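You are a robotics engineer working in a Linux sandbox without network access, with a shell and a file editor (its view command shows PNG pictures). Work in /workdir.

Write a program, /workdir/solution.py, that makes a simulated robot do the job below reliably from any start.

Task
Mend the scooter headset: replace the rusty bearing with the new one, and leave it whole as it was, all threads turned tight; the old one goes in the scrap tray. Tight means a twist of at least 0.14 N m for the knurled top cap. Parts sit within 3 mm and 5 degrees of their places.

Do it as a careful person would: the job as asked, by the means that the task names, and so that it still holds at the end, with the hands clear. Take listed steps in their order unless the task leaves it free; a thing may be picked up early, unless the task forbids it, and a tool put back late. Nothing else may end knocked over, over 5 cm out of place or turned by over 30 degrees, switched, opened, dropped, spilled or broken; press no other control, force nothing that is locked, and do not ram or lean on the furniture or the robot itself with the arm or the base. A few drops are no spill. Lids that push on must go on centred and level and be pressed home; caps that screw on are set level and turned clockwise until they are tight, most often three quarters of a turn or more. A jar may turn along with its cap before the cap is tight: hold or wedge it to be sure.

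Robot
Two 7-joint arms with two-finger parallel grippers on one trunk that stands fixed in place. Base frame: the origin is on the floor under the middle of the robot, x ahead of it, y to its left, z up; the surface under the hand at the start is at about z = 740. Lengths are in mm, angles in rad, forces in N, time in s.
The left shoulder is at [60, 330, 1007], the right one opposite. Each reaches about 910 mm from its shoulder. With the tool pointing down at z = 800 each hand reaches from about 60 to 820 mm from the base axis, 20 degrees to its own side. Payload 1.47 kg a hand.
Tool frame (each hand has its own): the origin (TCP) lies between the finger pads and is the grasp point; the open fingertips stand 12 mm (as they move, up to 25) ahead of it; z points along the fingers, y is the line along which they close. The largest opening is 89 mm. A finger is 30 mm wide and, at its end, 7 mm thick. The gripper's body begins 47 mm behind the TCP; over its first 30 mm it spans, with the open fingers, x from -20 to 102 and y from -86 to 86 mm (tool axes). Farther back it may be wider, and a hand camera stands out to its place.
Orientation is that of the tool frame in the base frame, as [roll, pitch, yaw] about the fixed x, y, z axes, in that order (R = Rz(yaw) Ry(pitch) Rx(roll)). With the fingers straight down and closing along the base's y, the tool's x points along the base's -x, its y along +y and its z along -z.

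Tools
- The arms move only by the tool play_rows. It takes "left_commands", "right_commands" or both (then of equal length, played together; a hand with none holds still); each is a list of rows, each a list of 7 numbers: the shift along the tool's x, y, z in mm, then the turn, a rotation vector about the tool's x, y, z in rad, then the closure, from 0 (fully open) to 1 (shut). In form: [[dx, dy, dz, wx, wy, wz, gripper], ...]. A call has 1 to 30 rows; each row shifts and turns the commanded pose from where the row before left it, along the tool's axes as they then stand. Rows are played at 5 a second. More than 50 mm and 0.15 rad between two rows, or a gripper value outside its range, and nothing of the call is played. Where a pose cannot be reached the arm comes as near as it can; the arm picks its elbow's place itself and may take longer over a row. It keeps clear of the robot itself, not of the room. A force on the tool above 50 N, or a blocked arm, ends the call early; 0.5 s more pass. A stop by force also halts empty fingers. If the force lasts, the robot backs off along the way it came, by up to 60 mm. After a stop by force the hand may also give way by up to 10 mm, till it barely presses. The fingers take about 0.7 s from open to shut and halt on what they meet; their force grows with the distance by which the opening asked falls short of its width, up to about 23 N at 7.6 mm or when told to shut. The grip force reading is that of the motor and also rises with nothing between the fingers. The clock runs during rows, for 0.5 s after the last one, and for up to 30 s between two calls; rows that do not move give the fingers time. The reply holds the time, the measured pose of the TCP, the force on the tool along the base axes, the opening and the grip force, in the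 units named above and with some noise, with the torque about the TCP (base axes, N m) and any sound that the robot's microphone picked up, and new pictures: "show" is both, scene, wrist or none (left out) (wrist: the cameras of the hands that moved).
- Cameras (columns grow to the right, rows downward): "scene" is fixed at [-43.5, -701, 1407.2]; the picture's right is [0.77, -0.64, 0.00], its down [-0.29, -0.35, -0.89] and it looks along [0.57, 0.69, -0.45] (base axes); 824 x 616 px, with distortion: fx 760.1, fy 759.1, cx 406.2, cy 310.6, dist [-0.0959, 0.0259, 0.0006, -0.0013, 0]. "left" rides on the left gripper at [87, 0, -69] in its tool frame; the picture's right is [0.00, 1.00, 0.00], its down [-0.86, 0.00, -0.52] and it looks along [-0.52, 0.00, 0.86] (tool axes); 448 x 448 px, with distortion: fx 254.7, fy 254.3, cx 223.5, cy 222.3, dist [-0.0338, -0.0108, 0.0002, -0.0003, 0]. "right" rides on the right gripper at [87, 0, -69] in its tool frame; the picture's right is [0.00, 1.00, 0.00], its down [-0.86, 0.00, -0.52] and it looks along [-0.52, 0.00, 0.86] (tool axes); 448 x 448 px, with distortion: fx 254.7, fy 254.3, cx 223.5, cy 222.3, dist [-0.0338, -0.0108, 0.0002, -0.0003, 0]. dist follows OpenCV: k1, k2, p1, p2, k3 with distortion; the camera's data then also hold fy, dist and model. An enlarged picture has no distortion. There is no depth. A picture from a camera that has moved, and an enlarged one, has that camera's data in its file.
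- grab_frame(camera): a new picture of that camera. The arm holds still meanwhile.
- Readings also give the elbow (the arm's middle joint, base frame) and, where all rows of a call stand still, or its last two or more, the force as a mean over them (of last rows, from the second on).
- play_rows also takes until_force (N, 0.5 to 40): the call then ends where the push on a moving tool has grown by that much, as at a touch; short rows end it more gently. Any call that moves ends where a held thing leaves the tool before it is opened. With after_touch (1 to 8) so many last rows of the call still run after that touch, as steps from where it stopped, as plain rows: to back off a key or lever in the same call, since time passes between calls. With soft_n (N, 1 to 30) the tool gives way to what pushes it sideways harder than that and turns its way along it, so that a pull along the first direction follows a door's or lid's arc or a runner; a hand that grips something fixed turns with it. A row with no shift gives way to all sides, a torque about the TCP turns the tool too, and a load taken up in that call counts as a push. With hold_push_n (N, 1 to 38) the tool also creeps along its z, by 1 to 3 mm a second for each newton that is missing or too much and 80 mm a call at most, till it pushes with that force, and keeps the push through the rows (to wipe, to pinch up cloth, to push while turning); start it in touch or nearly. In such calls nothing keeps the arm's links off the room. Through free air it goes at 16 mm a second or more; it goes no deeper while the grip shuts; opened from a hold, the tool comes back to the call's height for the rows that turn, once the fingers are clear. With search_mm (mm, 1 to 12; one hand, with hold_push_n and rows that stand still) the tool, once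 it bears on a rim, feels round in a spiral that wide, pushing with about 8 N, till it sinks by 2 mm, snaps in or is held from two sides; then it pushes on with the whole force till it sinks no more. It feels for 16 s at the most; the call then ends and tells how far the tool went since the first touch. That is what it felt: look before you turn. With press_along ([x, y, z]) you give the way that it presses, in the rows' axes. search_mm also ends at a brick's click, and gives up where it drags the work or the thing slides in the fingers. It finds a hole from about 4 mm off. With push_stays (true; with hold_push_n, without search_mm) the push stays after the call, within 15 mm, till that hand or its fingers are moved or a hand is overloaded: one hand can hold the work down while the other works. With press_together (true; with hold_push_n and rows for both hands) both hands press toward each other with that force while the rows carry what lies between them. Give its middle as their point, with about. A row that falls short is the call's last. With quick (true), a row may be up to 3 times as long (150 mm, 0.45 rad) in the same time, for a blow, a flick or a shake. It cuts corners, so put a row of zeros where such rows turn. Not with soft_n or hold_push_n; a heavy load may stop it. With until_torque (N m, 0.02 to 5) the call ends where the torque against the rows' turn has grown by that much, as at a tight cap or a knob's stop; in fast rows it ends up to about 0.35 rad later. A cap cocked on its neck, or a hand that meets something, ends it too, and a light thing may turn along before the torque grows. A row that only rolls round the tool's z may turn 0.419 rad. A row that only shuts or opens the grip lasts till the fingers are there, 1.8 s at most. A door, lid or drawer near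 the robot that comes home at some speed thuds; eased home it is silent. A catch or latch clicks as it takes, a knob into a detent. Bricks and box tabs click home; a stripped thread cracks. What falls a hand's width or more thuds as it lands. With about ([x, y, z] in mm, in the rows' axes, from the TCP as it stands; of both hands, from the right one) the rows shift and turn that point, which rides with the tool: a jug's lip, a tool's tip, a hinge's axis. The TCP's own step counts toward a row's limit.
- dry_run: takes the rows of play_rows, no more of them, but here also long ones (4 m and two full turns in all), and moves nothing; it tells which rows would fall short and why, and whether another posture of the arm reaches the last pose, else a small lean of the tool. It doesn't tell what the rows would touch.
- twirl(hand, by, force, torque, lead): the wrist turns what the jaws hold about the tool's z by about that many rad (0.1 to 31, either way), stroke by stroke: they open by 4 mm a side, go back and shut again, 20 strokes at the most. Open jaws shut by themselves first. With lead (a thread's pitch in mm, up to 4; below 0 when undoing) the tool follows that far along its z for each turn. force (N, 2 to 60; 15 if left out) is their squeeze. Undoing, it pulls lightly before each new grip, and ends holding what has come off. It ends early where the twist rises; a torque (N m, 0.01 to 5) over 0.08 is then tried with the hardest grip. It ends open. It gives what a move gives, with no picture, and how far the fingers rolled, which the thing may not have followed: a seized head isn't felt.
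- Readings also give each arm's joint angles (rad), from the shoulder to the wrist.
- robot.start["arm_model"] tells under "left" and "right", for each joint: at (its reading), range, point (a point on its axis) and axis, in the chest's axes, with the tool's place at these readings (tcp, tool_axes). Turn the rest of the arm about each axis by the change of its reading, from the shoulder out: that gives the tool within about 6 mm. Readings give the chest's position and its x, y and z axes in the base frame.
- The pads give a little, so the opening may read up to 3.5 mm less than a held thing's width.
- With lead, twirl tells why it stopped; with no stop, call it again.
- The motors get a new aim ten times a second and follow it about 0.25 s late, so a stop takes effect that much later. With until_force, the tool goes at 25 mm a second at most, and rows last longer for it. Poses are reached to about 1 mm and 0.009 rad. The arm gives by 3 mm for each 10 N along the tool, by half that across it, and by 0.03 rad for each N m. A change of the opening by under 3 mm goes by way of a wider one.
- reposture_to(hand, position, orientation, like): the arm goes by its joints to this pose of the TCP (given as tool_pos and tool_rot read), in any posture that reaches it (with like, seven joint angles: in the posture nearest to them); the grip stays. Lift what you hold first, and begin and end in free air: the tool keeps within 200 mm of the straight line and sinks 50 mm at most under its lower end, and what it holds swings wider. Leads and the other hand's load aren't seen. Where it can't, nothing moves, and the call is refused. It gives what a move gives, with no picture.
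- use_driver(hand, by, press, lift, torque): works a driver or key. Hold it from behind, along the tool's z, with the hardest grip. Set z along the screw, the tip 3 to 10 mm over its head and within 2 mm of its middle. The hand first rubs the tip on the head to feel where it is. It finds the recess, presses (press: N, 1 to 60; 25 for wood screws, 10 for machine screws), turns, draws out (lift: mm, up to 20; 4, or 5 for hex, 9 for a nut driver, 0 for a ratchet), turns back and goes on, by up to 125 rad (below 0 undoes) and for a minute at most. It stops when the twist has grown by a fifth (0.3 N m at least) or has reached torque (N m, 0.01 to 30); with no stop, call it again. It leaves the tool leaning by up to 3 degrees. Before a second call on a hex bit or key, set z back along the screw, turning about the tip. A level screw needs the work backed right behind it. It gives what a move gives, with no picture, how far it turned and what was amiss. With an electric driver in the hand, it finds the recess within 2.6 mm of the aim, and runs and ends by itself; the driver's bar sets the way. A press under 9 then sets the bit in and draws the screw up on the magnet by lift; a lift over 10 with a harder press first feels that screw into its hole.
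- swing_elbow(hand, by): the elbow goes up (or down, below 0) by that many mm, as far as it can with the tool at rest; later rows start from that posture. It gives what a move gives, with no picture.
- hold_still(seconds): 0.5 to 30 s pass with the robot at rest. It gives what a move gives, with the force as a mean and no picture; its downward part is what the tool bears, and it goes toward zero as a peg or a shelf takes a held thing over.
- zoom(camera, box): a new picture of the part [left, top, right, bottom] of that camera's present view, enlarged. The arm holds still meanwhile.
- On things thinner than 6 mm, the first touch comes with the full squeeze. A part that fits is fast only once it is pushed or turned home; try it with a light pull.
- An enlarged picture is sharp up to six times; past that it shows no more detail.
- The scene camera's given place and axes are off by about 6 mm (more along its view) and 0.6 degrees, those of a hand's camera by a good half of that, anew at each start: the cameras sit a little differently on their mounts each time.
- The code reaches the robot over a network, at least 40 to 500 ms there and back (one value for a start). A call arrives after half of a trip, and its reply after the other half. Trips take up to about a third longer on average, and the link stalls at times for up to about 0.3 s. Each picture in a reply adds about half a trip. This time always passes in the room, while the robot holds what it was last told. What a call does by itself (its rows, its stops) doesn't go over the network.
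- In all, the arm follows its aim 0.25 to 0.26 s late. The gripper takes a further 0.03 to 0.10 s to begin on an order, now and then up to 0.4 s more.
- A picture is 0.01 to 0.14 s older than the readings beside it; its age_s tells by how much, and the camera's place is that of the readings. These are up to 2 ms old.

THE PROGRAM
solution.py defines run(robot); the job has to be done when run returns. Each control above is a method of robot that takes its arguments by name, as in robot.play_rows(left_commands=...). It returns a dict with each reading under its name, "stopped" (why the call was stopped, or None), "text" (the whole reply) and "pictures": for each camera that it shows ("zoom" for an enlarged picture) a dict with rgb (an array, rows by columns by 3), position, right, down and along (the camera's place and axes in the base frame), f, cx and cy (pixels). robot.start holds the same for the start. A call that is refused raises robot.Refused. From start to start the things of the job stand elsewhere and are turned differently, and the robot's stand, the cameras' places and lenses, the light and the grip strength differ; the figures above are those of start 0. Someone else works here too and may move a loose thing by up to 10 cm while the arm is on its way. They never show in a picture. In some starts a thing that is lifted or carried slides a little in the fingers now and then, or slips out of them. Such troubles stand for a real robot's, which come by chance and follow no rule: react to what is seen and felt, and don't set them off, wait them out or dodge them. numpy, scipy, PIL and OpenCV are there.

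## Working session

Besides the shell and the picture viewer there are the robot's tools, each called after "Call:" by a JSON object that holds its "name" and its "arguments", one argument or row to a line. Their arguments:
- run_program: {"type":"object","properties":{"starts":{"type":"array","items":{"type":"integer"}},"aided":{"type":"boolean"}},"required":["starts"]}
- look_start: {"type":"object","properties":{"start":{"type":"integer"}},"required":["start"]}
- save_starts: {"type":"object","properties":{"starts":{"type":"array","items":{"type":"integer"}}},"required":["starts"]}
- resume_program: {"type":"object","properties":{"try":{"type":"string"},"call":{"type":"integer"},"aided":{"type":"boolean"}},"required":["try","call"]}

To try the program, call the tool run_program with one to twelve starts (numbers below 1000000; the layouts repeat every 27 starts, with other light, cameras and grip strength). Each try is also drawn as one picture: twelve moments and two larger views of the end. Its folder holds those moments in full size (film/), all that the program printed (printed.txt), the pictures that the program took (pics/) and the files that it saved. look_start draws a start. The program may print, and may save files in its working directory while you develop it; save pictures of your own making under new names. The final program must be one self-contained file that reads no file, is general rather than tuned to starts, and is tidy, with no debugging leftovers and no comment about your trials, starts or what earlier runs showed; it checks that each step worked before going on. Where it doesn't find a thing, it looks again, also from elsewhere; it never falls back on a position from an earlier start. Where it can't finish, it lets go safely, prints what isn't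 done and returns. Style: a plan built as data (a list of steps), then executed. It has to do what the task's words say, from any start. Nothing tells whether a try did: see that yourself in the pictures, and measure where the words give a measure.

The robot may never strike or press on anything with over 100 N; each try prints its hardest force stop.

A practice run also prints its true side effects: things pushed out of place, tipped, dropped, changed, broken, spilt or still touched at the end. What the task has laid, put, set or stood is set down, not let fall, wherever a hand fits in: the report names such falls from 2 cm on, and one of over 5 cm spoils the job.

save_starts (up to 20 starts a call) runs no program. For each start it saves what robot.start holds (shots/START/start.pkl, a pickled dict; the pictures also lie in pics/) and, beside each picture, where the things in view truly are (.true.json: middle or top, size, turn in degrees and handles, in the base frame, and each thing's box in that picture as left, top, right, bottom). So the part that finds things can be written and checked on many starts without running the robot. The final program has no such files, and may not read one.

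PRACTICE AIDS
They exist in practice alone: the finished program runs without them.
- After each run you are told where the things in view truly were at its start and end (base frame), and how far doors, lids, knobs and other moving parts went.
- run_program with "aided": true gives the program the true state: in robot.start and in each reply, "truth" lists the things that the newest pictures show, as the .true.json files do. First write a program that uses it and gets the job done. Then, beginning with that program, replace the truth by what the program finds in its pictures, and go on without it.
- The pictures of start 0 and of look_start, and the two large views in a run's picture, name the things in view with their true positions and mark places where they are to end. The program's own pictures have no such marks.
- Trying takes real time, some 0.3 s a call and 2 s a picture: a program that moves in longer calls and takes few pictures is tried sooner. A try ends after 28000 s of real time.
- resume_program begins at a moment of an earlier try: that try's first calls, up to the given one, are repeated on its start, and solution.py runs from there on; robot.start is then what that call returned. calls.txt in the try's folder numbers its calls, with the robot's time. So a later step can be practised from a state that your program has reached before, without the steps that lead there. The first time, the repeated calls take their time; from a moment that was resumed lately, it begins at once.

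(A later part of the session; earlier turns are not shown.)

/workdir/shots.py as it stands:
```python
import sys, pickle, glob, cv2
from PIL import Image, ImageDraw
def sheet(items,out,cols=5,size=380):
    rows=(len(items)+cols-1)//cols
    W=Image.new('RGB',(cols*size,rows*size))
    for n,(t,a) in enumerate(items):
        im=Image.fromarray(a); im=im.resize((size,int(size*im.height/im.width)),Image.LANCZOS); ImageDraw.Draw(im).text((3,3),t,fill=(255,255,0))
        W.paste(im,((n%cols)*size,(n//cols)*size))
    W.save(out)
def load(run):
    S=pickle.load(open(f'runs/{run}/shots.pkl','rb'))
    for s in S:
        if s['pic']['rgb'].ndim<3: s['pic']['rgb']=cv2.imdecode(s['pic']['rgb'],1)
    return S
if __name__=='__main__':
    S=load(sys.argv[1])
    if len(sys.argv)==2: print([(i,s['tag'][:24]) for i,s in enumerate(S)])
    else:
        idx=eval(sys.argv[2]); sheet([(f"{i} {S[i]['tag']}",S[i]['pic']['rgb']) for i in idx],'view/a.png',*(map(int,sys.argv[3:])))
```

```bash
cd /workdir; cat dev.py; cat lg.py; cat t22.py; python3 lg.py 027_start310 255 345 | cut -c1-220
```

```text
# ================= development harness =================
import pickle, sys, traceback, time
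SHOTS, LOG, TRUTH = [], [], {}
def _callers():
    f = sys._getframe(2); out = []
    while f is not None:
        n = f.f_code.co_name
        if isinstance(f.f_locals.get('self'), Job) and n not in ('_go', 'travel', 'go_to_best'):
            p = f.f_locals.get('part'); out.append(n + (':' + p.name.split()[0] if isinstance(p, Part) else ''))
        f = f.f_back
    return '<'.join(out[:2])
def r1(v): return np.round(np.array(v, float), 1).tolist()
class Spy:
    def __init__(s, robot): s.r = robot; s.start = robot.start; s.Refused = robot.Refused; s.n = 0; s.t = 0; s.state = robot.start
    def __getattr__(s, name):
        fn = getattr(s.r, name)
        def call(**kw):
            s.n += 1; who = _callers(); r = fn(**kw)
            for t in r.get('truth') or []: TRUTH[t['name']] = t
            if 'right_tool_pos' in r:
                s.state = r; s.t = r['t']; h = JOB[0].hand if JOB else None
                R = Rotation.from_euler('xyz', r['right_tool_rot']).as_matrix()
                extra = [l[:160] for l in r['text'].split('\n') if not l.startswith(('left_', 'right_', 'chest', 't:', 'right joints allow', 'left joints allow', 'truth'))]
                LOG.append(f"{s.n} t{s.t} {who} {name if name != 'play_rows' else len(kw['right_commands'])} { {k: round(v, 2) for k, v in kw.items() if k.startswith(('until', 'hold', 'soft'))} or ''} p{r['right_tool_pos']} h{bearing_of(R[:, 1]) + 90:.1f} w{r['right_grip_width']} F{r.get('right_mean force', r['right_ft_force'])} T{r['right_wrist_torque'][2]} q{np.round(r['right_joint angles'], 2).tolist() + np.round(r['right_elbow']).astype(int).tolist()} {extra or ''}")
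            elif name == 'dry_run' and 'fall short' in r['text']: LOG.append(f'{s.n} DRY {r["text"][:200]}')
            for k, p in (r.get('pictures') or {}).items():
                q = dict(p); q['rgb'] = cv2.imencode('.png', p['rgb'])[1]
                SHOTS.append(dict(tag=who, n=s.n, pic=q, pos=s.state['right_tool_pos'], rot=s.state['right_tool_rot'], truth=r.get('truth'), mount=JOB[0].hand.mount.copy(), top=JOB[0].bench and JOB[0].bench.top))
                LOG.append(f"{s.n} PIC {len(SHOTS) - 1} {who}")
            return r
        return call
JOB = []
def _spy(name, fmt):
    fn = globals()[name]
    def wrapped(*a, **k):
        out = fn(*a, **k); LOG.append(f'      {name} {fmt(a, out)}'); return out
    globals()[name] = wrapped
_spy('fit_circles', lambda a, o: f'{np.round(o[0], 2).tolist()} d{r1(o[0] - a[1])} share {o[1]:.2f}')
_spy('spots', lambda a, o: f'{a[1].name} ' + ' '.join(f'{r1(p)}' for p in o[:4]))
_spy('make_out', lambda a, o: o and f'{a[1].name} {r1(o.middle)} axis{r1(o.axis)} lugs{o.lugs is not None and r1(o.lugs)} sure {o.sure}')
_spy('solve_mount', lambda a, o: f'{np.round(o[0][:3], 2)} {np.round(np.degrees(o[0][3:]), 2)} {np.round(o[1], 2)} miss {o[2]:.2f}')
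_spy('lug_heading', lambda a, o: f'{o:.1f}')
_spy('tray_corners', lambda a, o: None if o is None else f'{r1(o.mean(0))} {r1([apart(o[0], o[1]), apart(o[1], o[2])])}')
_best = Job.go_to_best
def _go(self, options, but=None):
    t = time.process_time(); o = _best(self, options, but)
    LOG.append(f'      option {o and (round(o.cost), r1(o.place.hold), r1(o.place.point), round(o.place.heading), r1(o.way_in), o.note and round(o.note))} cpu {time.process_time() - t:.1f}'); return o
Job.go_to_best = _go
_init = Job.__init__
def _job_init(self, robot): _init(self, robot); JOB.append(self)
Job.__init__ = _job_init
_minit = Mishap.__init__
def _mishap(self, *a):
    _minit(self, *a); n = JOB[0].robot.n
    LOG.append(f'!!! {a[0]}'); print(f'  ! call {n} t{JOB[0].robot.t} {_callers()}: {a[0][:90]}')
Mishap.__init__ = _mishap
_run = run
def run(robot):
    spy = Spy(robot)
    try: _run(spy)
    except Exception: print(traceback.format_exc()[-900:])
    finally:
        print('calls', spy.n, 'pics', len(SHOTS), 't', spy.t)
        open('log.txt', 'w').write('\n'.join(LOG) + '\n'); pickle.dump(SHOTS, open('shots.pkl', 'wb'))
import sys,re
run,a,b=sys.argv[1],int(sys.argv[2]),int(sys.argv[3]); on=False
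for l in open(f'runs/{run}/log.txt'):
    m=re.match(r'(\d+) ',l)
    if m: on=a<=int(m.group(1))<=b
    if on:
        l=l.replace('np.float64','').replace("'until_force': ",'uf').replace("'until_torque': ",'ut').replace(' (right hand)','').replace('the force on the tool changed by as much as was asked','FORCE')
        l=re.sub(r"; the commanded pose now.*",'',l)
        if len(sys.argv)<5: l=re.sub(r' q\[[^]]*\]','',l)
        print(l.rstrip()[:230].replace(', ',','))
import glob,numpy as np,collections
from main import *
from shots import load
from t14 import NAMES
class J(Job):
    def __init__(s,top): s.bench=Bench(top)
C=collections.Counter()
for r in sorted(glob.glob('runs/02[146]_*')):
    for i,s in enumerate(load(r[5:])):
        if s['tag'].startswith('look_at_headset') and s['truth']:
            part=next(p for p in NAMES if p.name.split()[0]==s['tag'].split(':')[1].split('<')[0])
            T={t['name']:t for t in s['truth']}; t=T.get(NAMES[part]); j=J(s['top']); v=View(s['pic'],s['mount'])
            if part is not CAP: j.sight_steerer(v)
            on=bool(t and t['centre'][2]>960); up=on and t['centre'][2]>j.bench.seat(part)[2]
            res=(bool(j.threaded(part,v)),bool(j.on_top(part,v))); C[part.name,on,bool(up),res]+=1
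            if up or (any(res) and not on): print(r[5:],i,part.name,t and (t['centre'],t['tilt']),res)
for k,v in sorted(C.items()): print(k,v)
255 t541.3 ease_arm<pull_off:centring 2  p[412.7,-80.5,1195.0] h90.7 w88.4 F[-0.07,0.29,0.34] T0.02
256 t543.0 pull_off:centring<take:centring 3  p[412.7,-80.5,1195.0] h90.7 w54.4 F[0.13,-0.03,-0.02] T-0.02
258 t545.9 go<look_at_headset:centring 8  p[522.5,-89.0,1115.2] h90.8 w54.4 F[-0.09,-0.12,-0.53] T-0.02
259 PIC 27 look_at_headset:centring<pull_off:centring
      fit_circles [522.17,-32.53,1057.27] d[0.1,-0.2,-0.0] share 0.83
261 t549.0 go<pull_off:centring 6  p[522.5,-39.1,1110.2] h90.8 w54.4 F[-0.04,0.12,-0.1] T-0.02
262 t554.1 close_on:centring<pull_off:centring 12 {uf7} p[521.4,-37.8,1014.8] h90.9 w54.4 F[0.03,0.28,0.18] T-0.01
263 t555.6 close_on:centring<pull_off:centring 3  p[522.8,-39.8,1014.9] h90.6 w54.4 F[-0.03,-0.35,-0.05] T0.02
264 t557.1 close_on:centring<pull_off:centring 3  p[522.7,-39.7,1014.9] h90.6 w54.4 F[-0.32,-0.12,-0.04] T-0.01
265 t558.6 close_on:centring<pull_off:centring 3  p[522.2,-39.2,1015.4] h91.0 w54.4 F[0.16,0.12,-0.07] T0.0
266 t560.5 close_on:centring<pull_off:centring 3  p[522.1,-39.1,1015.3] h91.1 w36.9 F[-0.04,0.06,-0.09] T-0.01
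267 t565.4 lift_off:centring<pull_off:centring 20 {uf8} p[521.2,-39.0,1101.7] h91.0 w36.9 F[0.02,-0.02,0.02] T-0.01
269 t569.4 go<carry_down 16  p[385.6,-158.7,908.9] h90.9 w0.0 F[0.1,0.7,1.0] T-0.03 ['heard: thud','stopped in row 14: the held thing left the tool; the commanded pose is now the measured one']
!!! the centring ring slipped in the fingers
270 t570.8 recover 3  p[386.4,-159.4,910.0] h90.9 w0.0 F[-0.12,-0.22,-0.15] T0.02
271 t572.7 recover:centring 3  p[386.4,-159.4,910.0] h90.9 w55.3 F[0.2,-0.18,0.14] T-0.01
272 t575.5 recover:centring 9 {uf10} p[386.0,-159.5,939.6] h90.9 w55.3 F[0.36,-0.37,0.02] T-0.01
274 t579.2 go<look_at_headset:centring 12  p[524.3,-89.5,1115.3] h90.9 w55.3 F[0.31,0.34,0.01] T0.01
275 PIC 28 look_at_headset:centring<note_loss:centring
      fit_circles [522.34,-32.59,1057.27] d[0.2,-0.1,-0.0] share 0.85
      fit_circles [522.34,-32.59,1057.27] d[0.0,-0.0,-0.0] share 0.85
      spots centring ring
276 t581.8 locate:centring<pick_up:centring 3  p[524.3,-89.7,1115.3] h90.9 w88.9 F[-0.02,-0.05,-0.08] T0.0
278 t586.2 go<inspect 15  p[387.1,-150.4,818.8] h90.6 w88.9 F[0.4,-0.11,-0.09] T0.01
      option (16,[88.9,45.0,-15.0,0.0],[386.1,-152.9,801.3],91,[0.0,0.0,0.0],None) cpu 0.1
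279 PIC 29 inspect<locate:centring
      spots centring ring
      make_out centring ring [420.1,-149.8,770.8] axis[1.0,-0.1,0.0] lugsFalse sure False
281 t589.4 go<inspect 6  p[419.5,-149.2,879.8] h90.6 w88.9 F[0.38,0.46,-0.08] T0.0
      option (40,[88.9,45.0,-15.0,0.0],[420.1,-149.8,861.3],91,[0.0,0.0,0.0],None) cpu 0.1
282 PIC 30 inspect<locate:centring
      spots centring ring [428.1,-150.8,761.3]
      fit_circles [428.11,-151.04,758.72] d[-0.0,-0.3,-2.6] share 0.88
      make_out centring ring [428.0,-150.9,756.8] axis[-0.0,-0.0,-1.0] lugsFalse sure False
284 t594.2 go<pick_up:centring 12  p[418.4,-165.0,811.7] h60.1 w88.9 F[-1.15,-0.45,-0.27] T0.0
      option (179,[37.0,70.0,-15.0,18.0],[428.0,-150.9,753.5],60,[-0.0,-0.0,-35.0],-45) cpu 0.4
285 t596.1 pick_up:centring<take:centring 3  p[418.9,-164.8,811.4] h60.0 w54.8 F[-0.37,-0.31,-0.11] T0.0
286 t598.4 close_on:centring<pick_up:centring 6 {uf7} p[419.2,-165.3,785.1] h60.0 w54.8 F[-1.2,0.8,1.9] T-0.11 ["stopped in row 4: FORCE
287 t599.7 close_on:centring<pick_up:centring 2  p[419.3,-165.3,785.1] h60.0 w54.8 F[-0.05,0.33,1.97] T-0.06
288 t601.3 pick_up:centring<take:centring 4  p[420.3,-166.4,811.8] h59.9 w54.8 F[-0.32,-0.07,0.08] T-0.01
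289 t603.2 locate:centring<pick_up:centring 3  p[419.7,-166.0,811.1] h60.0 w88.6 F[-1.12,0.67,-0.35] T-0.01
291 t606.8 go<inspect 11  p[427.4,-150.3,881.6] h90.6 w88.6 F[0.16,-0.01,-0.2] T0.02
      option (40,[88.6,45.0,-15.0,0.0],[428.0,-150.9,861.3],91,[0.0,0.0,0.0],None) cpu 0.1
292 PIC 31 inspect<locate:centring
      spots centring ring [428.0,-150.9,761.3]
      fit_circles [428.39,-150.85,758.66] d[0.4,-0.0,-2.6] share 0.88
      make_out centring ring [428.4,-150.7,756.8] axis[-0.0,-0.0,-1.0] lugsFalse sure False
294 t615.2 go<pick_up:centring 30  p[429.6,-149.0,814.6] h-9.6 w88.6 F[0.68,0.54,-0.75] T-0.02
      option (430,[37.0,20.0,-12.0,18.0],[428.4,-150.7,753.5],-10,[-0.0,-0.0,-35.0],20) cpu 0.5
295 t617.0 pick_up:centring<take:centring 3  p[429.6,-149.1,814.5] h-9.6 w54.8 F[0.16,-0.09,0.1] T-0.02
296 t619.7 close_on:centring<pick_up:centring 6 {uf7} p[433.3,-151.7,782.1] h-10.0 w54.8 F[0.23,-0.21,-0.52] T-0.01
297 t621.1 close_on:centring<pick_up:centring 3  p[432.4,-151.2,780.4] h-10.0 w54.8 F[-0.05,-0.21,-0.31] T0.01
298 t622.6 close_on:centring<pick_up:centring 3  p[431.7,-151.9,780.3] h-10.0 w54.8 F[-0.37,0.07,0.14] T-0.03
299 t624.0 close_on:centring<pick_up:centring 3  p[431.3,-151.2,780.4] h-10.1 w54.8 F[-0.18,0.32,-0.14] T-0.01
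300 t625.9 close_on:centring<pick_up:centring 3  p[431.4,-151.3,780.4] h-10.1 w36.8 F[-0.22,-0.18,-0.13] T-0.02
301 t628.8 pick_up:centring<take:centring 10 {uf12} p[431.4,-152.3,815.1] h-10.1 w36.8 F[0.03,-0.19,-0.38] T0.0
303 t631.6 go<lay_down:centring 6  p[376.8,-152.8,831.4] h-10.0 w36.8 F[-0.35,0.01,0.33] T0.0
      option (2,[37.0,20.0,-12.0,18.0],[373.9,-154.5,750.9],-10,[-0.0,-0.0,-51.3],None) cpu 0.3
304 t636.1 lay_down:centring<pick_up:centring 20 {uf2.5} p[377.4,-155.8,780.2] h-10.0 w36.8 F[-0.2,-0.5,1.3] T0.01 ["stopped in row 18: FORCE
305 t637.4 lay_down:centring<pick_up:centring 2  p[377.4,-155.8,780.3] h-10.0 w36.8 F[0.62,0.18,0.81] T0.0
306 t639.1 lay_down:centring<pick_up:centring 3  p[377.1,-156.2,780.0] h-10.0 w54.8 F[-0.15,0.21,0.15] T-0.02
307 t641.3 lay_down:centring<pick_up:centring 6  p[376.6,-156.5,826.3] h-10.0 w54.8 F[-0.09,0.01,-0.17] T-0.02
309 t648.0 ease_arm<locate:centring 27  p[413.5,-79.4,1195.4] h90.7 w54.8 F[-0.21,-0.26,-0.15] T0.02
310 t649.3 ease_arm<locate:centring reposture_to  p[412.8,-80.6,1195.4] h90.7 w54.8 F[-0.7,0.0,0.7] T-0.01
311 t650.6 ease_arm<locate:centring 2  p[412.9,-80.8,1195.5] h90.7 w54.8 F[0.1,-0.03,0.07] T-0.02
312 t652.5 locate:centring<pick_up:centring 3  p[412.9,-80.8,1195.5] h90.7 w88.9 F[0.06,0.02,0.08] T0.0
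314 t657.2 go<inspect 16  p[374.2,-151.8,820.8] h90.8 w88.9 F[0.45,-0.19,-0.25] T0.01
      option (16,[88.9,45.0,-15.0,0.0],[374.5,-155.1,801.3],91,[0.0,0.0,0.0],None) cpu 0.2
315 PIC 32 inspect<locate:centring
      spots centring ring [374.5,-154.1,761.3]
      fit_circles [374.52,-154.63,758.31] d[0.1,-0.5,-3.0] share 0.76
      make_out centring ring [374.5,-154.3,756.8] axis[-0.0,-0.0,-1.0] lugsFalse sure False
317 t661.7 go<pick_up:centring 8  p[373.4,-151.7,815.2] h90.0 w88.9 F[-0.09,-0.27,-0.06] T0.03
      option (400,[37.0,20.0,-12.0,18.0],[374.5,-154.3,753.5],90,[-0.0,-0.0,-35.0],20) cpu 0.9
318 t663.6 pick_up:centring<take:centring 3  p[373.5,-151.7,815.3] h90.0 w54.8 F[0.05,-0.2,0.16] T-0.02
319 t666.3 close_on:centring<pick_up:centring 6 {uf7} p[374.5,-151.4,780.5] h90.0 w54.8 F[-0.14,0.34,-0.05] T-0.02
320 t668.7 close_on:centring<pick_up:centring 3  p[374.4,-151.5,780.4] h90.0 w37.0 F[0.02,0.05,0.03] T0.02
321 t671.6 pick_up:centring<take:centring 10 {uf12} p[375.2,-151.2,815.0] h90.0 w37.0 F[-0.21,-0.04,-0.35] T-0.01
323 t674.2 go<lay_down:centring 5  p[374.0,-151.5,828.8] h90.0 w37.0 F[0.04,0.11,-0.01] T0.0
      option (2,[37.0,20.0,-12.0,18.0],[373.9,-154.5,750.9],90,[-0.0,-0.0,-51.3],None) cpu 0.3
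324 t678.7 lay_down:centring<pick_up:centring 19 {uf2.5} p[374.6,-150.9,780.5] h90.0 w37.0 F[-0.1,-0.5,0.1] T0.05 ["stopped in row 18: FORCE
325 t680.0 lay_down:centring<pick_up:centring 2  p[374.6,-150.9,780.5] h90.0 w37.0 F[0.19,0.02,0.47] T0.02
326 t681.7 lay_down:centring<pick_up:centring 3  p[374.6,-150.9,780.5] h90.0 w55.0 F[0.13,-0.14,-0.07] T0.0
327 t683.8 lay_down:centring<pick_up:centring 6  p[374.3,-150.9,824.0] h89.9 w55.0 F[-0.18,-0.17,-0.18] T-0.02
328 t685.7 locate:centring<pick_up:centring 3  p[374.3,-150.9,823.9] h90.0 w89.1 F[0.11,0.14,0.16] T0.01
330 t688.8 go<inspect 8  p[373.7,-152.6,820.8] h90.5 w89.1 F[-0.11,0.15,-0.31] T0.02
      option (16,[89.1,45.0,-15.0,0.0],[374.7,-154.0,801.3],91,[0.0,0.0,0.0],None) cpu 0.1
331 PIC 33 inspect<locate:centring
      spots centring ring [375.7,-154.0,761.3]
      fit_circles [375.45,-154.36,758.27] d[-0.3,-0.4,-3.0] share 0.77
      make_out centring ring [375.4,-154.1,756.8] axis[-0.0,-0.0,-1.0] lugsFalse sure False
333 t693.0 go<pick_up:centring 8  p[375.9,-150.8,816.4] h90.4 w89.1 F[-0.09,-0.22,-0.03] T-0.01
      option (400,[37.0,20.0,-12.0,18.0],[375.4,-154.1,753.5],90,[-0.0,-0.0,-35.0],20) cpu 0.7
334 t694.9 pick_up:centring<take:centring 3  p[376.0,-150.8,816.4] h90.4 w54.9 F[-0.13,0.34,-0.03] T-0.01
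335 t697.6 close_on:centring<pick_up:centring 6 {uf7} p[375.8,-151.0,780.0] h89.9 w54.9 F[-0.09,-0.2,-0.06] T-0.01
336 t699.3 close_on:centring<pick_up:centring 3  p[376.1,-150.9,780.2] h90.0 w37.0 F[-0.52,-0.31,1.88] T0.01
337 t702.2 pick_up:centring<take:centring 10 {uf12} p[376.0,-150.9,815.7] h89.9 w37.0 F[0.06,0.07,0.28] T-0.04
339 t704.8 go<lay_down:centring 5  p[373.7,-151.1,828.8] h89.9 w37.0 F[0.0,-0.21,0.07] T-0.04
      option (2,[37.0,20.0,-12.0,18.0],[373.9,-154.5,750.9],90,[-0.0,-0.0,-51.3],None) cpu 0.3
340 t709.3 lay_down:centring<pick_up:centring 19 {uf2.5} p[373.1,-153.0,780.3] h90.0 w37.0 F[-0.6,0.2,0.1] T0.03 ["stopped in row 18: FORCE
341 t710.5 lay_down:centring<pick_up:centring 2  p[373.1,-153.1,780.3] h89.9 w37.0 F[0.01,-0.11,0.02] T-0.01
342 t712.4 lay_down:centring<pick_up:centring 3  p[373.1,-153.1,780.3] h89.9 w54.9 F[-0.11,-0.14,0.04] T-0.01
343 t714.5 lay_down:centring<pick_up:centring 6  p[373.3,-154.1,825.6] h89.9 w54.9 F[0.2,-0.07,-0.14] T0.0
344 t716.5 locate:centring<pick_up:centring 3  p[373.3,-154.0,825.6] h89.9 w88.8 F[0.21,0.11,0.08] T-0.02
```

```bash
cd /workdir; cat mix.py; cat shots.py; ls runs | tail -30
```

```text
# notes (mm)
board top 752; steerer top 1057; cap 1046-1072 (head 14, D38, pitch 1, free after ~3.5 turns), clamp 1018-1058 D40 lugs -y,
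purple 1008.5-1018 D36, gold 998.7-1008.5, cover 988-999 D48, blue 983-992 D37, bearing 977-986 D42; new bearing on stand foot 762; tray floor 756, rim 777, 130x100
right arm does all, tool(heading,45) camera up, sharp pad corner at tool (-15,0,tip(w)); left wall ~Y0+530 (left forearm bulges ~130)
opening only w+12 gives a harmless 'held thing left the tool' stop later; w+18 fine
main.py = program, dev.py = debug harness; cat both > solution.py for tests
import sys
from shots import load,sheet
# python3 mix.py cols size RUN:idx,idx RUN:call@...   (c123 = first picture at or after that call)
items=[]
for a in sys.argv[3:]:
    run,idx=a.split(':'); S=load(run if '_' in run else run.replace('s','_start'))
    for i in idx.split(','):
        i=next(k for k,s in enumerate(S) if s['n']>=int(i[1:])) if i[0]=='c' else int(i)
        items.append((f"{run} {i} c{S[i]['n']} {S[i]['tag'][:26]}",S[i]['pic']['rgb']))
sheet(items,'view/a.png',int(sys.argv[1]),int(sys.argv[2]))
import sys, pickle, glob, cv2
from PIL import Image, ImageDraw
def sheet(items,out,cols=5,size=380):
    rows=(len(items)+cols-1)//cols
    W=Image.new('RGB',(cols*size,rows*size))
    for n,(t,a) in enumerate(items):
        im=Image.fromarray(a); im=im.resize((size,int(size*im.height/im.width)),Image.LANCZOS); ImageDraw.Draw(im).text((3,3),t,fill=(255,255,0))
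        W.paste(im,((n%cols)*size,(n//cols)*size))
    W.save(out)
def load(run):
    S=pickle.load(open(f'runs/{run}/shots.pkl','rb'))
    for s in S:
        if s['pic']['rgb'].ndim<3: s['pic']['rgb']=cv2.imdecode(s['pic']['rgb'],1)
    return S
if __name__=='__main__':
    S=load(sys.argv[1])
    if len(sys.argv)==2: print([(i,s['tag'][:24]) for i,s in enumerate(S)])
    else:
        idx=eval(sys.argv[2]); sheet([(f"{i} {S[i]['tag']}",S[i]['pic']['rgb']) for i in idx],'view/a.png',*(map(int,sys.argv[3:])))
024_start108
024_start109
024_start110
024_start111
025_start300
025_start301
026_start112
026_start113
026_start114
026_start115
026_start116
026_start117
026_start118
026_start119
026_start120
026_start121
026_start122
026_start123
027_start302
027_start303
027_start304
027_start305
027_start306
027_start307
027_start308
027_start309
027_start310
027_start311
027_start312
027_start313
```

```bash
cd /workdir; grep -n "option (1[5-9][0-9]\|option (2[0-9][0-9]\|option (4[1-9][0-9]\|option None\|!!!" runs/027_start310/log.txt | cut -c1-150 | head -60; python3 lg.py 027_start310 286 288 q;  python3 lg.py 027_start310 895 960 | cut -c1-200
```

```text
311:!!! the centring ring slipped in the fingers
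333:      option (179, [37.0, 70.0, -15.0, 18.0], [428.0, -150.9, 753.5], 60, [-0.0, -0.0, -35.0], -45) cpu 0.4
346:      option (430, [37.0, 20.0, -12.0, 18.0], [428.4, -150.7, 753.5], -10, [-0.0, -0.0, -35.0], 20) cpu 0.5
468:      option (176, [37.0, 70.0, -15.0, 18.0], [375.4, -154.3, 753.5], 70, [-0.0, -0.0, -35.0], -45) cpu 0.4
557:!!! the centring ring cannot be taken up
569:      option (176, [37.0, 70.0, -15.0, 18.0], [375.6, -154.3, 753.5], 70, [-0.0, -0.0, -35.0], -45) cpu 0.4
804:!!! the centring ring cannot be taken up
816:      option (176, [37.0, 70.0, -15.0, 18.0], [374.3, -154.2, 753.5], 70, [-0.0, -0.0, -35.0], -45) cpu 0.4
1050:!!! the centring ring cannot be taken up
1062:      option (176, [37.0, 70.0, -15.0, 18.0], [374.9, -154.9, 753.5], 70, [-0.0, -0.0, -35.0], -45) cpu 0.4
1345:!!! the bar clamp slipped in the fingers
286 t598.4 close_on:centring<pick_up:centring 6 {uf7} p[419.2,-165.3,785.1] h60.0 w54.8 F[-1.2,0.8,1.9] T-0.11 q[0.26,0.3,-0.29,2.75,2.04,1.24,-3.0,195,-309,1272] ["stopped in row 4: FORCE
287 t599.7 close_on:centring<pick_up:centring 2  p[419.3,-165.3,785.1] h60.0 w54.8 F[-0.05,0.33,1.97] T-0.06 q[0.26,0.3,-0.29,2.75,2.04,1.24,-3.0,195,-309,1272]
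288 t601.3 pick_up:centring<take:centring 4  p[420.3,-166.4,811.8] h59.9 w54.8 F[-0.32,-0.07,0.08] T-0.01 q[0.27,0.18,-0.3,2.78,2.0,1.18,-2.93,164,-318,1285]
895 t1758.2 lay_down:centring<pick_up:centring 2  p[373.8,-151.3,780.1] h90.0 w36.6 F[0.0,0.02,-0.15] T0.03
896 t1759.9 lay_down:centring<pick_up:centring 3  p[373.8,-151.3,780.1] h90.0 w54.7 F[0.12,0.19,0.09] T-0.01
897 t1761.9 lay_down:centring<pick_up:centring 6  p[373.5,-152.0,825.6] h90.0 w54.7 F[-0.02,0.28,0.29] T-0.01
!!! the centring ring cannot be taken up
898 t1763.4 recover 3  p[373.5,-152.0,825.5] h90.0 w54.7 F[-0.21,-0.03,0.09] T0.0
899 t1765.0 recover 3  p[373.5,-152.0,825.5] h90.0 w54.7 F[-0.09,0.11,-0.07] T0.02
900 t1767.6 recover 9 {uf10} p[374.0,-151.9,854.1] h90.0 w54.7 F[-0.3,0.3,0.11] T-0.01
901 t1769.5 locate:centring<pick_up:centring 3  p[373.6,-152.2,854.0] h90.0 w88.6 F[-0.01,-0.34,0.15] T-0.02
903 t1772.5 go<inspect 8  p[373.8,-151.8,822.2] h90.6 w88.6 F[0.14,0.04,-0.3] T0.02
      option (16,[88.6,45.0,-15.0,0.0],[374.0,-154.4,801.3],91,[0.0,0.0,0.0],None) cpu 0.1
904 PIC 66 inspect<locate:centring
      spots centring ring [375.0,-155.4,761.3]
      fit_circles [374.85,-155.25,757.89] d[-0.1,0.2,-3.4] share 0.79
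      make_out centring ring [374.9,-154.9,756.8] axis[-0.0,-0.0,-1.0] lugsFalse sure False
906 t1778.5 go<pick_up:centring 18  p[369.1,-173.2,807.7] h70.0 w88.6 F[0.19,0.01,-0.07] T0.01
      option (176,[37.0,70.0,-15.0,18.0],[374.9,-154.9,753.5],70,[-0.0,-0.0,-35.0],-45) cpu 0.4
907 t1780.4 pick_up:centring<take:centring 3  p[368.8,-172.9,807.7] h70.0 w54.8 F[-0.03,-0.12,-0.14] T0.01
908 t1782.9 close_on:centring<pick_up:centring 6 {uf7} p[369.4,-170.7,777.3] h70.0 w54.8 F[0.25,0.22,-0.04] T-0.03
909 t1784.4 close_on:centring<pick_up:centring 3  p[369.4,-170.6,777.5] h70.0 w54.8 F[0.07,0.03,-0.02] T-0.03
910 t1786.0 close_on:centring<pick_up:centring 3  p[368.9,-171.6,776.5] h70.1 w54.8 F[-0.06,0.03,0.08] T-0.01
911 t1787.8 close_on:centring<pick_up:centring 3  p[368.9,-171.5,776.6] h70.0 w36.6 F[0.05,0.06,0.02] T-0.03
912 t1790.7 pick_up:centring<take:centring 10 {uf12} p[367.9,-170.9,810.6] h70.0 w36.6 F[-0.12,-0.39,0.09] T0.0
914 t1796.1 go<lay_down:centring 19  p[372.5,-146.4,809.9] h95.4 w36.6 F[-0.25,-0.15,0.13] T0.0
      option (13,[37.0,-45.0,-15.0,18.0],[374.2,-174.5,780.1],95,[-0.0,-0.0,-22.2],None) cpu 0.3
915 t1799.0 lay_down:centring<pick_up:centring 10 {uf2.5} p[371.8,-147.9,786.6] h95.0 w36.6 F[-0.15,0.06,0.14] T0.0
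916 t1800.8 lay_down:centring<pick_up:centring 3  p[371.8,-147.9,786.7] h95.0 w54.9 F[-0.15,-0.12,0.07] T0.0
917 t1802.8 lay_down:centring<pick_up:centring 6  p[370.8,-147.4,831.2] h95.0 w54.9 F[0.36,-0.34,0.23] T0.03
918 t1804.6 locate:centring<pick_up:centring 3  p[370.9,-147.4,831.1] h95.0 w88.6 F[-0.05,-0.25,0.17] T-0.01
920 t1809.2 go<inspect 16  p[374.9,-174.2,820.1] h90.4 w88.6 F[-0.05,0.57,-0.48] T0.01
      option (16,[88.6,45.0,-15.0,0.0],[374.2,-175.5,801.3],91,[0.0,0.0,0.0],None) cpu 0.1
921 PIC 67 inspect<locate:centring
      spots centring ring [373.2,-157.5,761.3]
      fit_circles [373.39,-157.2,761.04] d[0.2,0.3,-0.2] share 1.00
      make_out centring ring [373.4,-157.2,756.8] axis[0.0,0.0,1.0] lugsFalse sure True
923 t1812.2 go<inspect 5  p[373.2,-154.9,820.4] h91.0 w88.6 F[0.21,0.52,0.19] T-0.01
      option (16,[88.6,45.0,-15.0,0.0],[373.4,-157.2,801.3],91,[0.0,0.0,0.0],None) cpu 0.1
924 PIC 68 inspect<locate:centring
      spots centring ring [373.4,-157.2,761.3]
      fit_circles [373.39,-157.2,760.73] d[-0.0,0.0,-0.5] share 0.99
      make_out centring ring [373.4,-157.1,756.8] axis[0.0,0.0,1.0] lugsFalse sure True
926 t1815.4 go<pick_up:centring 5  p[373.7,-163.5,820.3] h90.0 w88.6 F[0.22,-0.58,0.06] T0.03
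      option (0,[37.0,45.0,-15.0,18.0],[373.4,-157.1,756.3],90,[-0.0,-0.0,-35.0],None) cpu 0.4
927 t1817.4 pick_up:centring<take:centring 3  p[373.7,-163.5,820.3] h90.0 w54.8 F[-0.02,-0.22,0.04] T0.0
928 t1820.1 close_on:centring<pick_up:centring 6 {uf7} p[374.1,-163.4,783.2] h90.0 w54.8 F[-0.12,0.17,-0.18] T-0.01
929 t1821.6 close_on:centring<pick_up:centring 3  p[373.6,-164.2,784.3] h90.0 w54.8 F[0.05,-0.06,0.26] T0.0
930 t1823.2 close_on:centring<pick_up:centring 3  p[373.5,-164.2,784.3] h89.5 w54.8 F[-0.18,0.33,-0.14] T0.02
931 t1825.0 close_on:centring<pick_up:centring 3  p[373.4,-164.1,784.2] h89.5 w36.7 F[-0.03,0.08,0.12] T0.0
932 t1827.9 pick_up:centring<take:centring 10 {uf12} p[372.2,-163.3,818.6] h89.5 w36.7 F[-0.06,-0.33,0.01] T0.0
933 PIC 69 see_in_hand:centring<take:centring
      fit_circles [372.97,-156.3,795.06] d[0.6,0.3,-0.8] share 0.95
935 t1833.1 go<lay_down:centring 15  p[366.7,238.0,829.9] h90.9 w36.7 F[0.19,0.12,-0.17] T-0.01
      option (53,[37.0,45.0,-15.0,18.0],[368.7,245.4,749.9],91,[-0.0,-0.0,-52.3],None) cpu 0.2
936 t1837.6 lay_down:centring<put_aside:centring 20 {uf2.5} p[369.4,239.4,784.0] h90.9 w36.7 F[0.3,0.0,0.0] T0.0 ["stopped in row 18: FORCE
937 t1838.9 lay_down:centring<put_aside:centring 2  p[369.4,239.5,784.0] h90.9 w36.7 F[0.23,-0.15,0.14] T0.0
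938 t1840.5 lay_down:centring<put_aside:centring 3  p[369.4,239.5,784.0] h90.9 w54.8 F[-0.17,-0.24,-0.22] T0.01
939 t1842.6 lay_down:centring<put_aside:centring 6  p[370.5,238.4,828.3] h90.9 w54.8 F[0.1,-0.06,0.38] T0.0
940 t1844.5 locate:centring<put_aside:centring 3  p[370.4,238.5,828.3] h90.9 w88.9 F[0.12,-0.01,0.1] T-0.01
942 t1847.0 go<inspect 5  p[368.6,247.8,821.1] h90.3 w88.9 F[-0.11,-0.08,-0.21] T0.04
      option (16,[88.9,45.0,-15.0,0.0],[369.2,246.0,801.3],91,[0.0,0.0,0.0],None) cpu 0.1
943 PIC 70 inspect<locate:centring
      spots centring ring [370.2,247.0,761.3]
      fit_circles [369.77,246.87,761.26] d[-0.4,-0.1,-0.0] share 0.85
      make_out centring ring [369.8,246.9,756.8] axis[0.0,0.0,1.0] lugsFalse sure True
944 t1849.3 pull_off:rusty<take:rusty 3  p[368.6,247.8,821.1] h90.4 w59.8 F[-0.02,0.13,-0.05] T0.0
946 t1855.0 go<look_at_headset:rusty 21  p[524.0,-88.4,1114.7] h90.7 w59.8 F[0.09,-0.3,0.09] T0.0
947 PIC 71 look_at_headset:rusty<pull_off:rusty
      fit_circles [522.13,-32.65,1057.27] d[-0.2,-0.1,-0.0] share 0.83
949 t1858.0 go<pull_off:rusty 6  p[521.1,-38.4,1110.3] h90.8 w59.8 F[-0.05,-0.06,-0.14] T0.0
950 t1863.3 close_on:rusty<pull_off:rusty 13 {uf7} p[522.5,-37.9,1008.7] h90.9 w59.8 F[-0.06,-0.15,-0.26] T-0.01
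951 t1864.8 close_on:rusty<pull_off:rusty 3  p[522.7,-39.5,1008.7] h90.9 w59.8 F[-0.1,-0.04,0.11] T-0.02
952 t1866.3 close_on:rusty<pull_off:rusty 3  p[521.6,-38.7,1009.0] h90.6 w59.8 F[0.13,0.32,-0.09] T0.02
953 t1867.8 close_on:rusty<pull_off:rusty 3  p[521.6,-38.6,1009.2] h90.5 w59.8 F[-0.03,-0.01,-0.27] T0.0
954 t1869.8 close_on:rusty<pull_off:rusty 3  p[521.6,-38.6,1009.2] h90.5 w41.7 F[0.22,0.0,0.09] T0.01
955 t1874.9 lift_off:rusty<pull_off:rusty 21 {uf8} p[521.5,-38.0,1101.3] h90.8 w41.7 F[0.03,-0.14,-0.54] T-0.02
957 t1879.1 go<scrap:rusty 15  p[350.5,-32.6,866.4] h89.9 w41.7 F[0.43,0.25,-0.9] T0.01
      option (0,[41.5,45.0,-15.0,12.0],[350.2,-28.1,760.5],90,[-0.0,-0.0,-80.0],None) cpu 0.0
958 PIC 72 scrap:rusty
      tray_corners [349.1,-28.3,777.1] [99.0,128.6]
959 PIC 73 see_in_hand:rusty<scrap:rusty
      fit_circles [351.1,-25.7,843.15] d[0.6,0.5,-0.7] share 0.50
960 t1882.2 scrap:rusty 4  p[349.0,-36.0,818.1] h90.1 w41.7 F[0.48,-0.26,-0.46] T0.0
```

```bash
cd /workdir; cat mock.py; cat inject.py
```

```text
import pickle, sys, time, glob, json, collections, random
from multiprocessing import Pool
import main as m
from main import *
START=pickle.load(open('shots/0/start.pkl','rb'))
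class Fake:
    class Refused(Exception): pass
    def __init__(s):
        s.start=START; s.arm=Arm(START); s.q=np.array(START['right_joint angles']); s.w=89; s.width=0; s.short=0; s.dist=0; s.unw=0; s.qs=[]
    def go(s,p,R):
        for _ in range(30):
            P,X,A=s.arm.bent(s.q); e=np.append((p-P[-1])/300,Rotation.from_matrix(R@A.T).as_rotvec())
            if np.linalg.norm(e)<1e-3: return
            J=np.hstack([np.cross(X,P[-1]-P[:-1])/300,X]); d=J@np.linalg.solve(J.T@J+1e-5*np.eye(6),e)
            s.q=np.clip(s.q+d/max(1,np.abs(d).max()/0.2),s.arm.limits[:,0]-.03,s.arm.limits[:,1]+.03)
        s.short+=1
    def state(s):
        P,X,A=s.arm.bent(s.q); s.qs.append(s.q)
        return {'right_tool_pos':P[-1],'right_tool_rot':Rotation.from_matrix(A).as_euler('xyz'),'right_ft_force':[0,0,0],'right_wrist_torque':[0,0,0],'right_grip_width':s.w,'right_joint angles':s.q.copy(),'stopped':None}
    def play_rows(s,right_commands,**k):
        P,X,R=s.arm.bent(s.q); p=P[-1]
        for r in right_commands:
            if np.any(r[:6]):
                p=p+R@np.array(r[:3]); R=R@Rotation.from_rotvec(r[3:6]).as_matrix(); s.go(p,R)
                if s.width: s.dist+=np.linalg.norm(r[:3])
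            s.w=max(89*(1-r[6]),s.width)
        return s.state()
    def dry_run(s,**k): return {'text':''}
    def reposture_to(s,hand,position,orientation,like):
        s.unw+=1; s.q=np.array(like,float); P,X,A=s.arm.bent(s.q); R=Rotation.from_euler('xyz',orientation).as_matrix(); rv=Rotation.from_matrix(R@A.T).as_rotvec()
        for t in np.linspace(0,1,20): s.go(P[-1]+t*(np.array(position)-P[-1]),Rotation.from_rotvec(t*rv).as_matrix()@A)
        return s.state()
def settle(part,mid,A,ground):
    tilt=angle_between(A[:,2],UP); hz=lambda v: at_height(v,0)/np.linalg.norm(v[:2])
    if part is CLAMP:
        if tilt<45 or tilt>135: return Rest(at_height(mid,ground+20),UP*np.sign(90-tilt),hz(A[:,0]),tilt<45)
        ax=hz(A[:,2]); side=np.cross(UP,ax); sp=math.degrees(math.atan2(A[:,0]@side,-A[2,0]))
        sp=0 if abs(sp)<15 else 180 if abs(sp)>165 else math.copysign(70,sp)
        return Rest(at_height(mid,ground+(32 if sp==0 else 20)),ax,-UP*math.cos(math.radians(sp))+side*math.sin(math.radians(sp)))
    if part is CAP:
        if tilt<15: return Rest(at_height(mid,ground+19),UP,None,True)
        if tilt<80: return Rest(at_height(mid,ground+17.7),UP*math.cos(.7156)+hz(A[:,2])*math.sin(.7156))
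    if tilt<78: return Rest(at_height(mid,ground+part.body/2),UP,None,True)
    if tilt>102: return Rest(at_height(mid,ground+part.body/2),UP if part.underside is None else -UP,None,part.underside is None)
    return Rest(at_height(mid,ground+part.hold.width/2),hz(A[:,2]))
def axes_of(r):
    x=r.lugs if r.lugs is not None else np.cross(r.axis,[.6,.8,0.01]); x=x/np.linalg.norm(x); return np.array([x,np.cross(r.axis,x),r.axis]).T
Hand.look_at=lambda *a: True
class J(Job):
    def locate(s,part,failed=()):
        s.ease_arm(); s.hand.set_opening(OPEN); r=s.truth[part]
        if failed: raise Mishap("out of reach")
        if not s.inspect(at_height(r.middle,s.bench.ground(r.middle)+part.height),100,(40,100,180,270)): raise Mishap('no view')
        s.bench.lying[part]=r; return r
    def close_on(s,part,place,slack=0):
        h=s.hand; h.move(place,step=10); s.robot.width=place.hold.width; h.grasp(part,place.hold,slack)
        r=s.truth[part]; s.rel=(h.axes.T@(r.middle-h.position),h.axes.T@axes_of(r)); s.log.append(('grip',round(place.heading),place.hold.lean,round(place.hold.width))); return True
    def lay_down(s,lean,heading,distance=0):
        part=s.hand.load; so=s.hand.set_opening
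        def opening(o):
            h=s.hand; s.robot.width=0; mid=h.position+h.axes@s.rel[0]
            s.truth[part]=settle(part,mid,h.axes@s.rel[1],s.bench.ground(mid)); s.log.append(('lay',round(h.heading),round(h.place(RING).hold.lean),np.round(s.bench.local(mid)[:2]).tolist())); so(o)
        s.hand.set_opening=opening
        try: Job.lay_down(s,lean,heading,distance)
        finally: s.hand.set_opening=so
TRAYS=[(571,66,556,276,90),(521,-34,506,176,90),(521,-34,348,-30,-131),(571,-34,550,112,159),(621,-34,623,102,173),(621,-34,579,125,-141),(571,66,419,48,38),(521,66,481,244,-14),(471,16,456,226,90),(471,-34,310,-40,20),(471,66,456,276,90),(621,16,606,226,90)]
def setup(seed):
    rnd=random.Random(seed); X,Y,tx,ty,ta=rnd.choice(TRAYS); f=Fake(); j=J(f); j.truth={}; j.log=[]
    b=j.bench=Bench(np.array([X,Y,1057.])); b.stand=np.array([X-160,Y+150,762.])
    b.tray=np.array([[tx,ty,777.]+unit(ta)*a*65+unit(ta+90)*c*50 for a,c in((1,1),(1,-1),(-1,-1),(-1,1))])
    j.hand.unwind(Place(RING,np.array(LOOKOUTS[0],float),90)); j.hand.move(Place(RING,b.top+80*UP,90))
    return rnd,f,j,b
def aside(j,part):
    b=j.bench; h=j.hand; j.ease_arm(); j.travel(Place(RING,b.top+50*unit(b.rear)+30*UP,90)); h.open_for(part.hold)
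    hd=j.cap_heading(60) if part is CAP else 90
    j.travel(Place(part.hold,b.top+35*UP,hd)); j.truth[part]=Rest(b.top+(35+part.grip-part.body/2)*UP,UP,unit(-90) if part is CLAMP else None)
    j.close_on(part,Place(part.hold,b.top+35*UP,hd)); b.stack.remove(part); j.carry_down(); j.lay_down(part.hold.lean,90,40*len(b.stack)+30); j.locate(part)
def case(seed):
    t=time.process_time(); rnd,f,j,b=setup(seed); order=[CAP,CLAMP,PURPLE,GOLD,COVER,BLUE]; part=rnd.choice([CAP,CAP,CLAMP,CLAMP,COVER,BLUE,GOLD]); r=None
    try:
        for p in order[:order.index(part)]: aside(j,p)
        b.stack.remove(part); j.log=[]; f.dist=0; f.unw=0
        while True:
            mid=b.spot(rnd.gauss(130,70),rnd.gauss(30,130))
            if b.room_at(mid)>part.hold.width/2+(6 if part is CLAMP else 0) and b.local(mid)[0]<235 and b.local(mid)[0]>-120: break
        r=j.truth[part]=settle(part,mid,Rotation.random(random_state=seed).as_matrix(),b.ground(mid))
        for n in range(3):
            try:
                if j.hand.load: j.carry_down(); j.lay_down(j.hand.hold.lean,90)
                j.pick_up(part); j.travel(Place(part.hold,at_height(b.top,b.carry_height(part)),j.cap_heading(60) if part is CAP else 90)); res='ok'; break
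            except Mishap as e:
                j.log.append(str(e)[-12:])
                if n==2: raise
    except Mishap as e: res=str(e)
    return seed,part.name,res,b.top[:2].tolist(),r and np.round(b.local(r.middle)[:2]).tolist(),r and round(angle_between(r.axis,UP)),r and round(b.room_at(r.middle,part)),f.short,round(f.dist),f.unw,round(time.process_time()-t),j.log
if __name__=='__main__':
    seeds=eval(sys.argv[1])
    with Pool() as p: R=p.map(case,seeds,1)
    print(collections.Counter((r[1],r[2]) for r in R))
    ok=[r for r in R if r[2]=='ok']
    print('grips',collections.Counter(sum(x[0]=='grip' for x in r[-1]) for r in ok),'dist',np.percentile([r[8] for r in ok],[50,90,100]),'cpu',np.percentile([r[10] for r in R],[50,90,100]),'short',sum(r[7]>0 for r in R))
    for r in R:
        if r[2]!='ok' or r[7] or len(r[-1])>9 or len(seeds)<9: print(*r[:-1],str(r[-1][:7]).replace(' ',''))

# ---- practice only: let go of the load now and then, to exercise the recovery
import random
NAMES = {CAP: 'knurled top cap', CLAMP: 'orange bar clamp', PURPLE: 'purple headset spacer', GOLD: 'gold headset spacer', COVER: 'black dust cover', BLUE: 'blue centring ring', OLD: 'rusty bearing', NEW: 'new bearing'}
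RATE = {CAP: 2.0, CLAMP: 2.0}
PER_MM, MOST = 1 / 2800, 4
INJ = dict(rnd=None, n=0, last=None)
_getattr = Spy.__getattr__
def _inject(s, name):
    call = _getattr(s, name)
    if name != 'play_rows': return call
    def play(**kw):
        job = JOB[0]; hand = job.hand; rows = kw['right_commands']
        if INJ['rnd'] is None: INJ['rnd'] = random.Random(repr(s.start['right_joint angles']) + 'a')
        rnd = INJ['rnd']; part = hand.load
        if part and part not in job.bench.stack and INJ['n'] < MOST and INJ['last'] is not part and 'until_force' not in kw:
            for k, row in enumerate(rows):
                if rnd.random() < np.linalg.norm(row[:3]) * PER_MM * RATE.get(part, 1) and len(rows) < 29:
                    rows = [list(r) for r in rows] + hand.still(2)
                    for r in rows[k:k + 2]: r[6] = max(0.0, 1 - (hand.opening + 16) / OPEN)
                    kw['right_commands'] = rows; INJ['n'] += 1; INJ['last'] = part
                    at = hand.point(hand.hold) + hand.axes @ np.sum([r[:3] for r in rows[:k + 1]], 0)
                    msg = f'  INJECT call {s.n + 1} {part.name} at {r1(job.bench.local(at))}'; LOG.append(msg); print(msg)
                    break
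        return call(**kw)
    return play
Spy.__getattr__ = _inject
_locate = Job.locate
def _told(self, part, *a):
    TRUTH.pop(NAMES[part], None); n = self.robot.n
    try: rest = _locate(self, part, *a)
    except Mishap:
        print('    truth', TRUTH.get(NAMES[part], {}).get('centre')); raise
    t = TRUTH.get(NAMES[part])
    msg = f"    locate {n}-{self.robot.n} {part.name} {r1(self.bench.local(rest.middle))} tilt {angle_between(rest.axis, UP):.0f} sure {rest.sure}; miss {t and r1(rest.middle - t['centre'])} { t and {k: v for k, v in t.items() if k not in ('name', 'centre', 'box', 'yaw')} }"
    LOG.append(msg)
    if not rest.sure or not t or apart(rest.middle, t['centre']) > 7: print(msg[:170].replace(', ', ','))
    return rest
Job.locate = _told
def engage(job):
    if CAP not in job.bench.stack: job.bring(CAP, job.cap_heading(0))
    job.leave_headset(CAP.hold)
PLAN[-3:-1] = [Step('cap', engage)]
```

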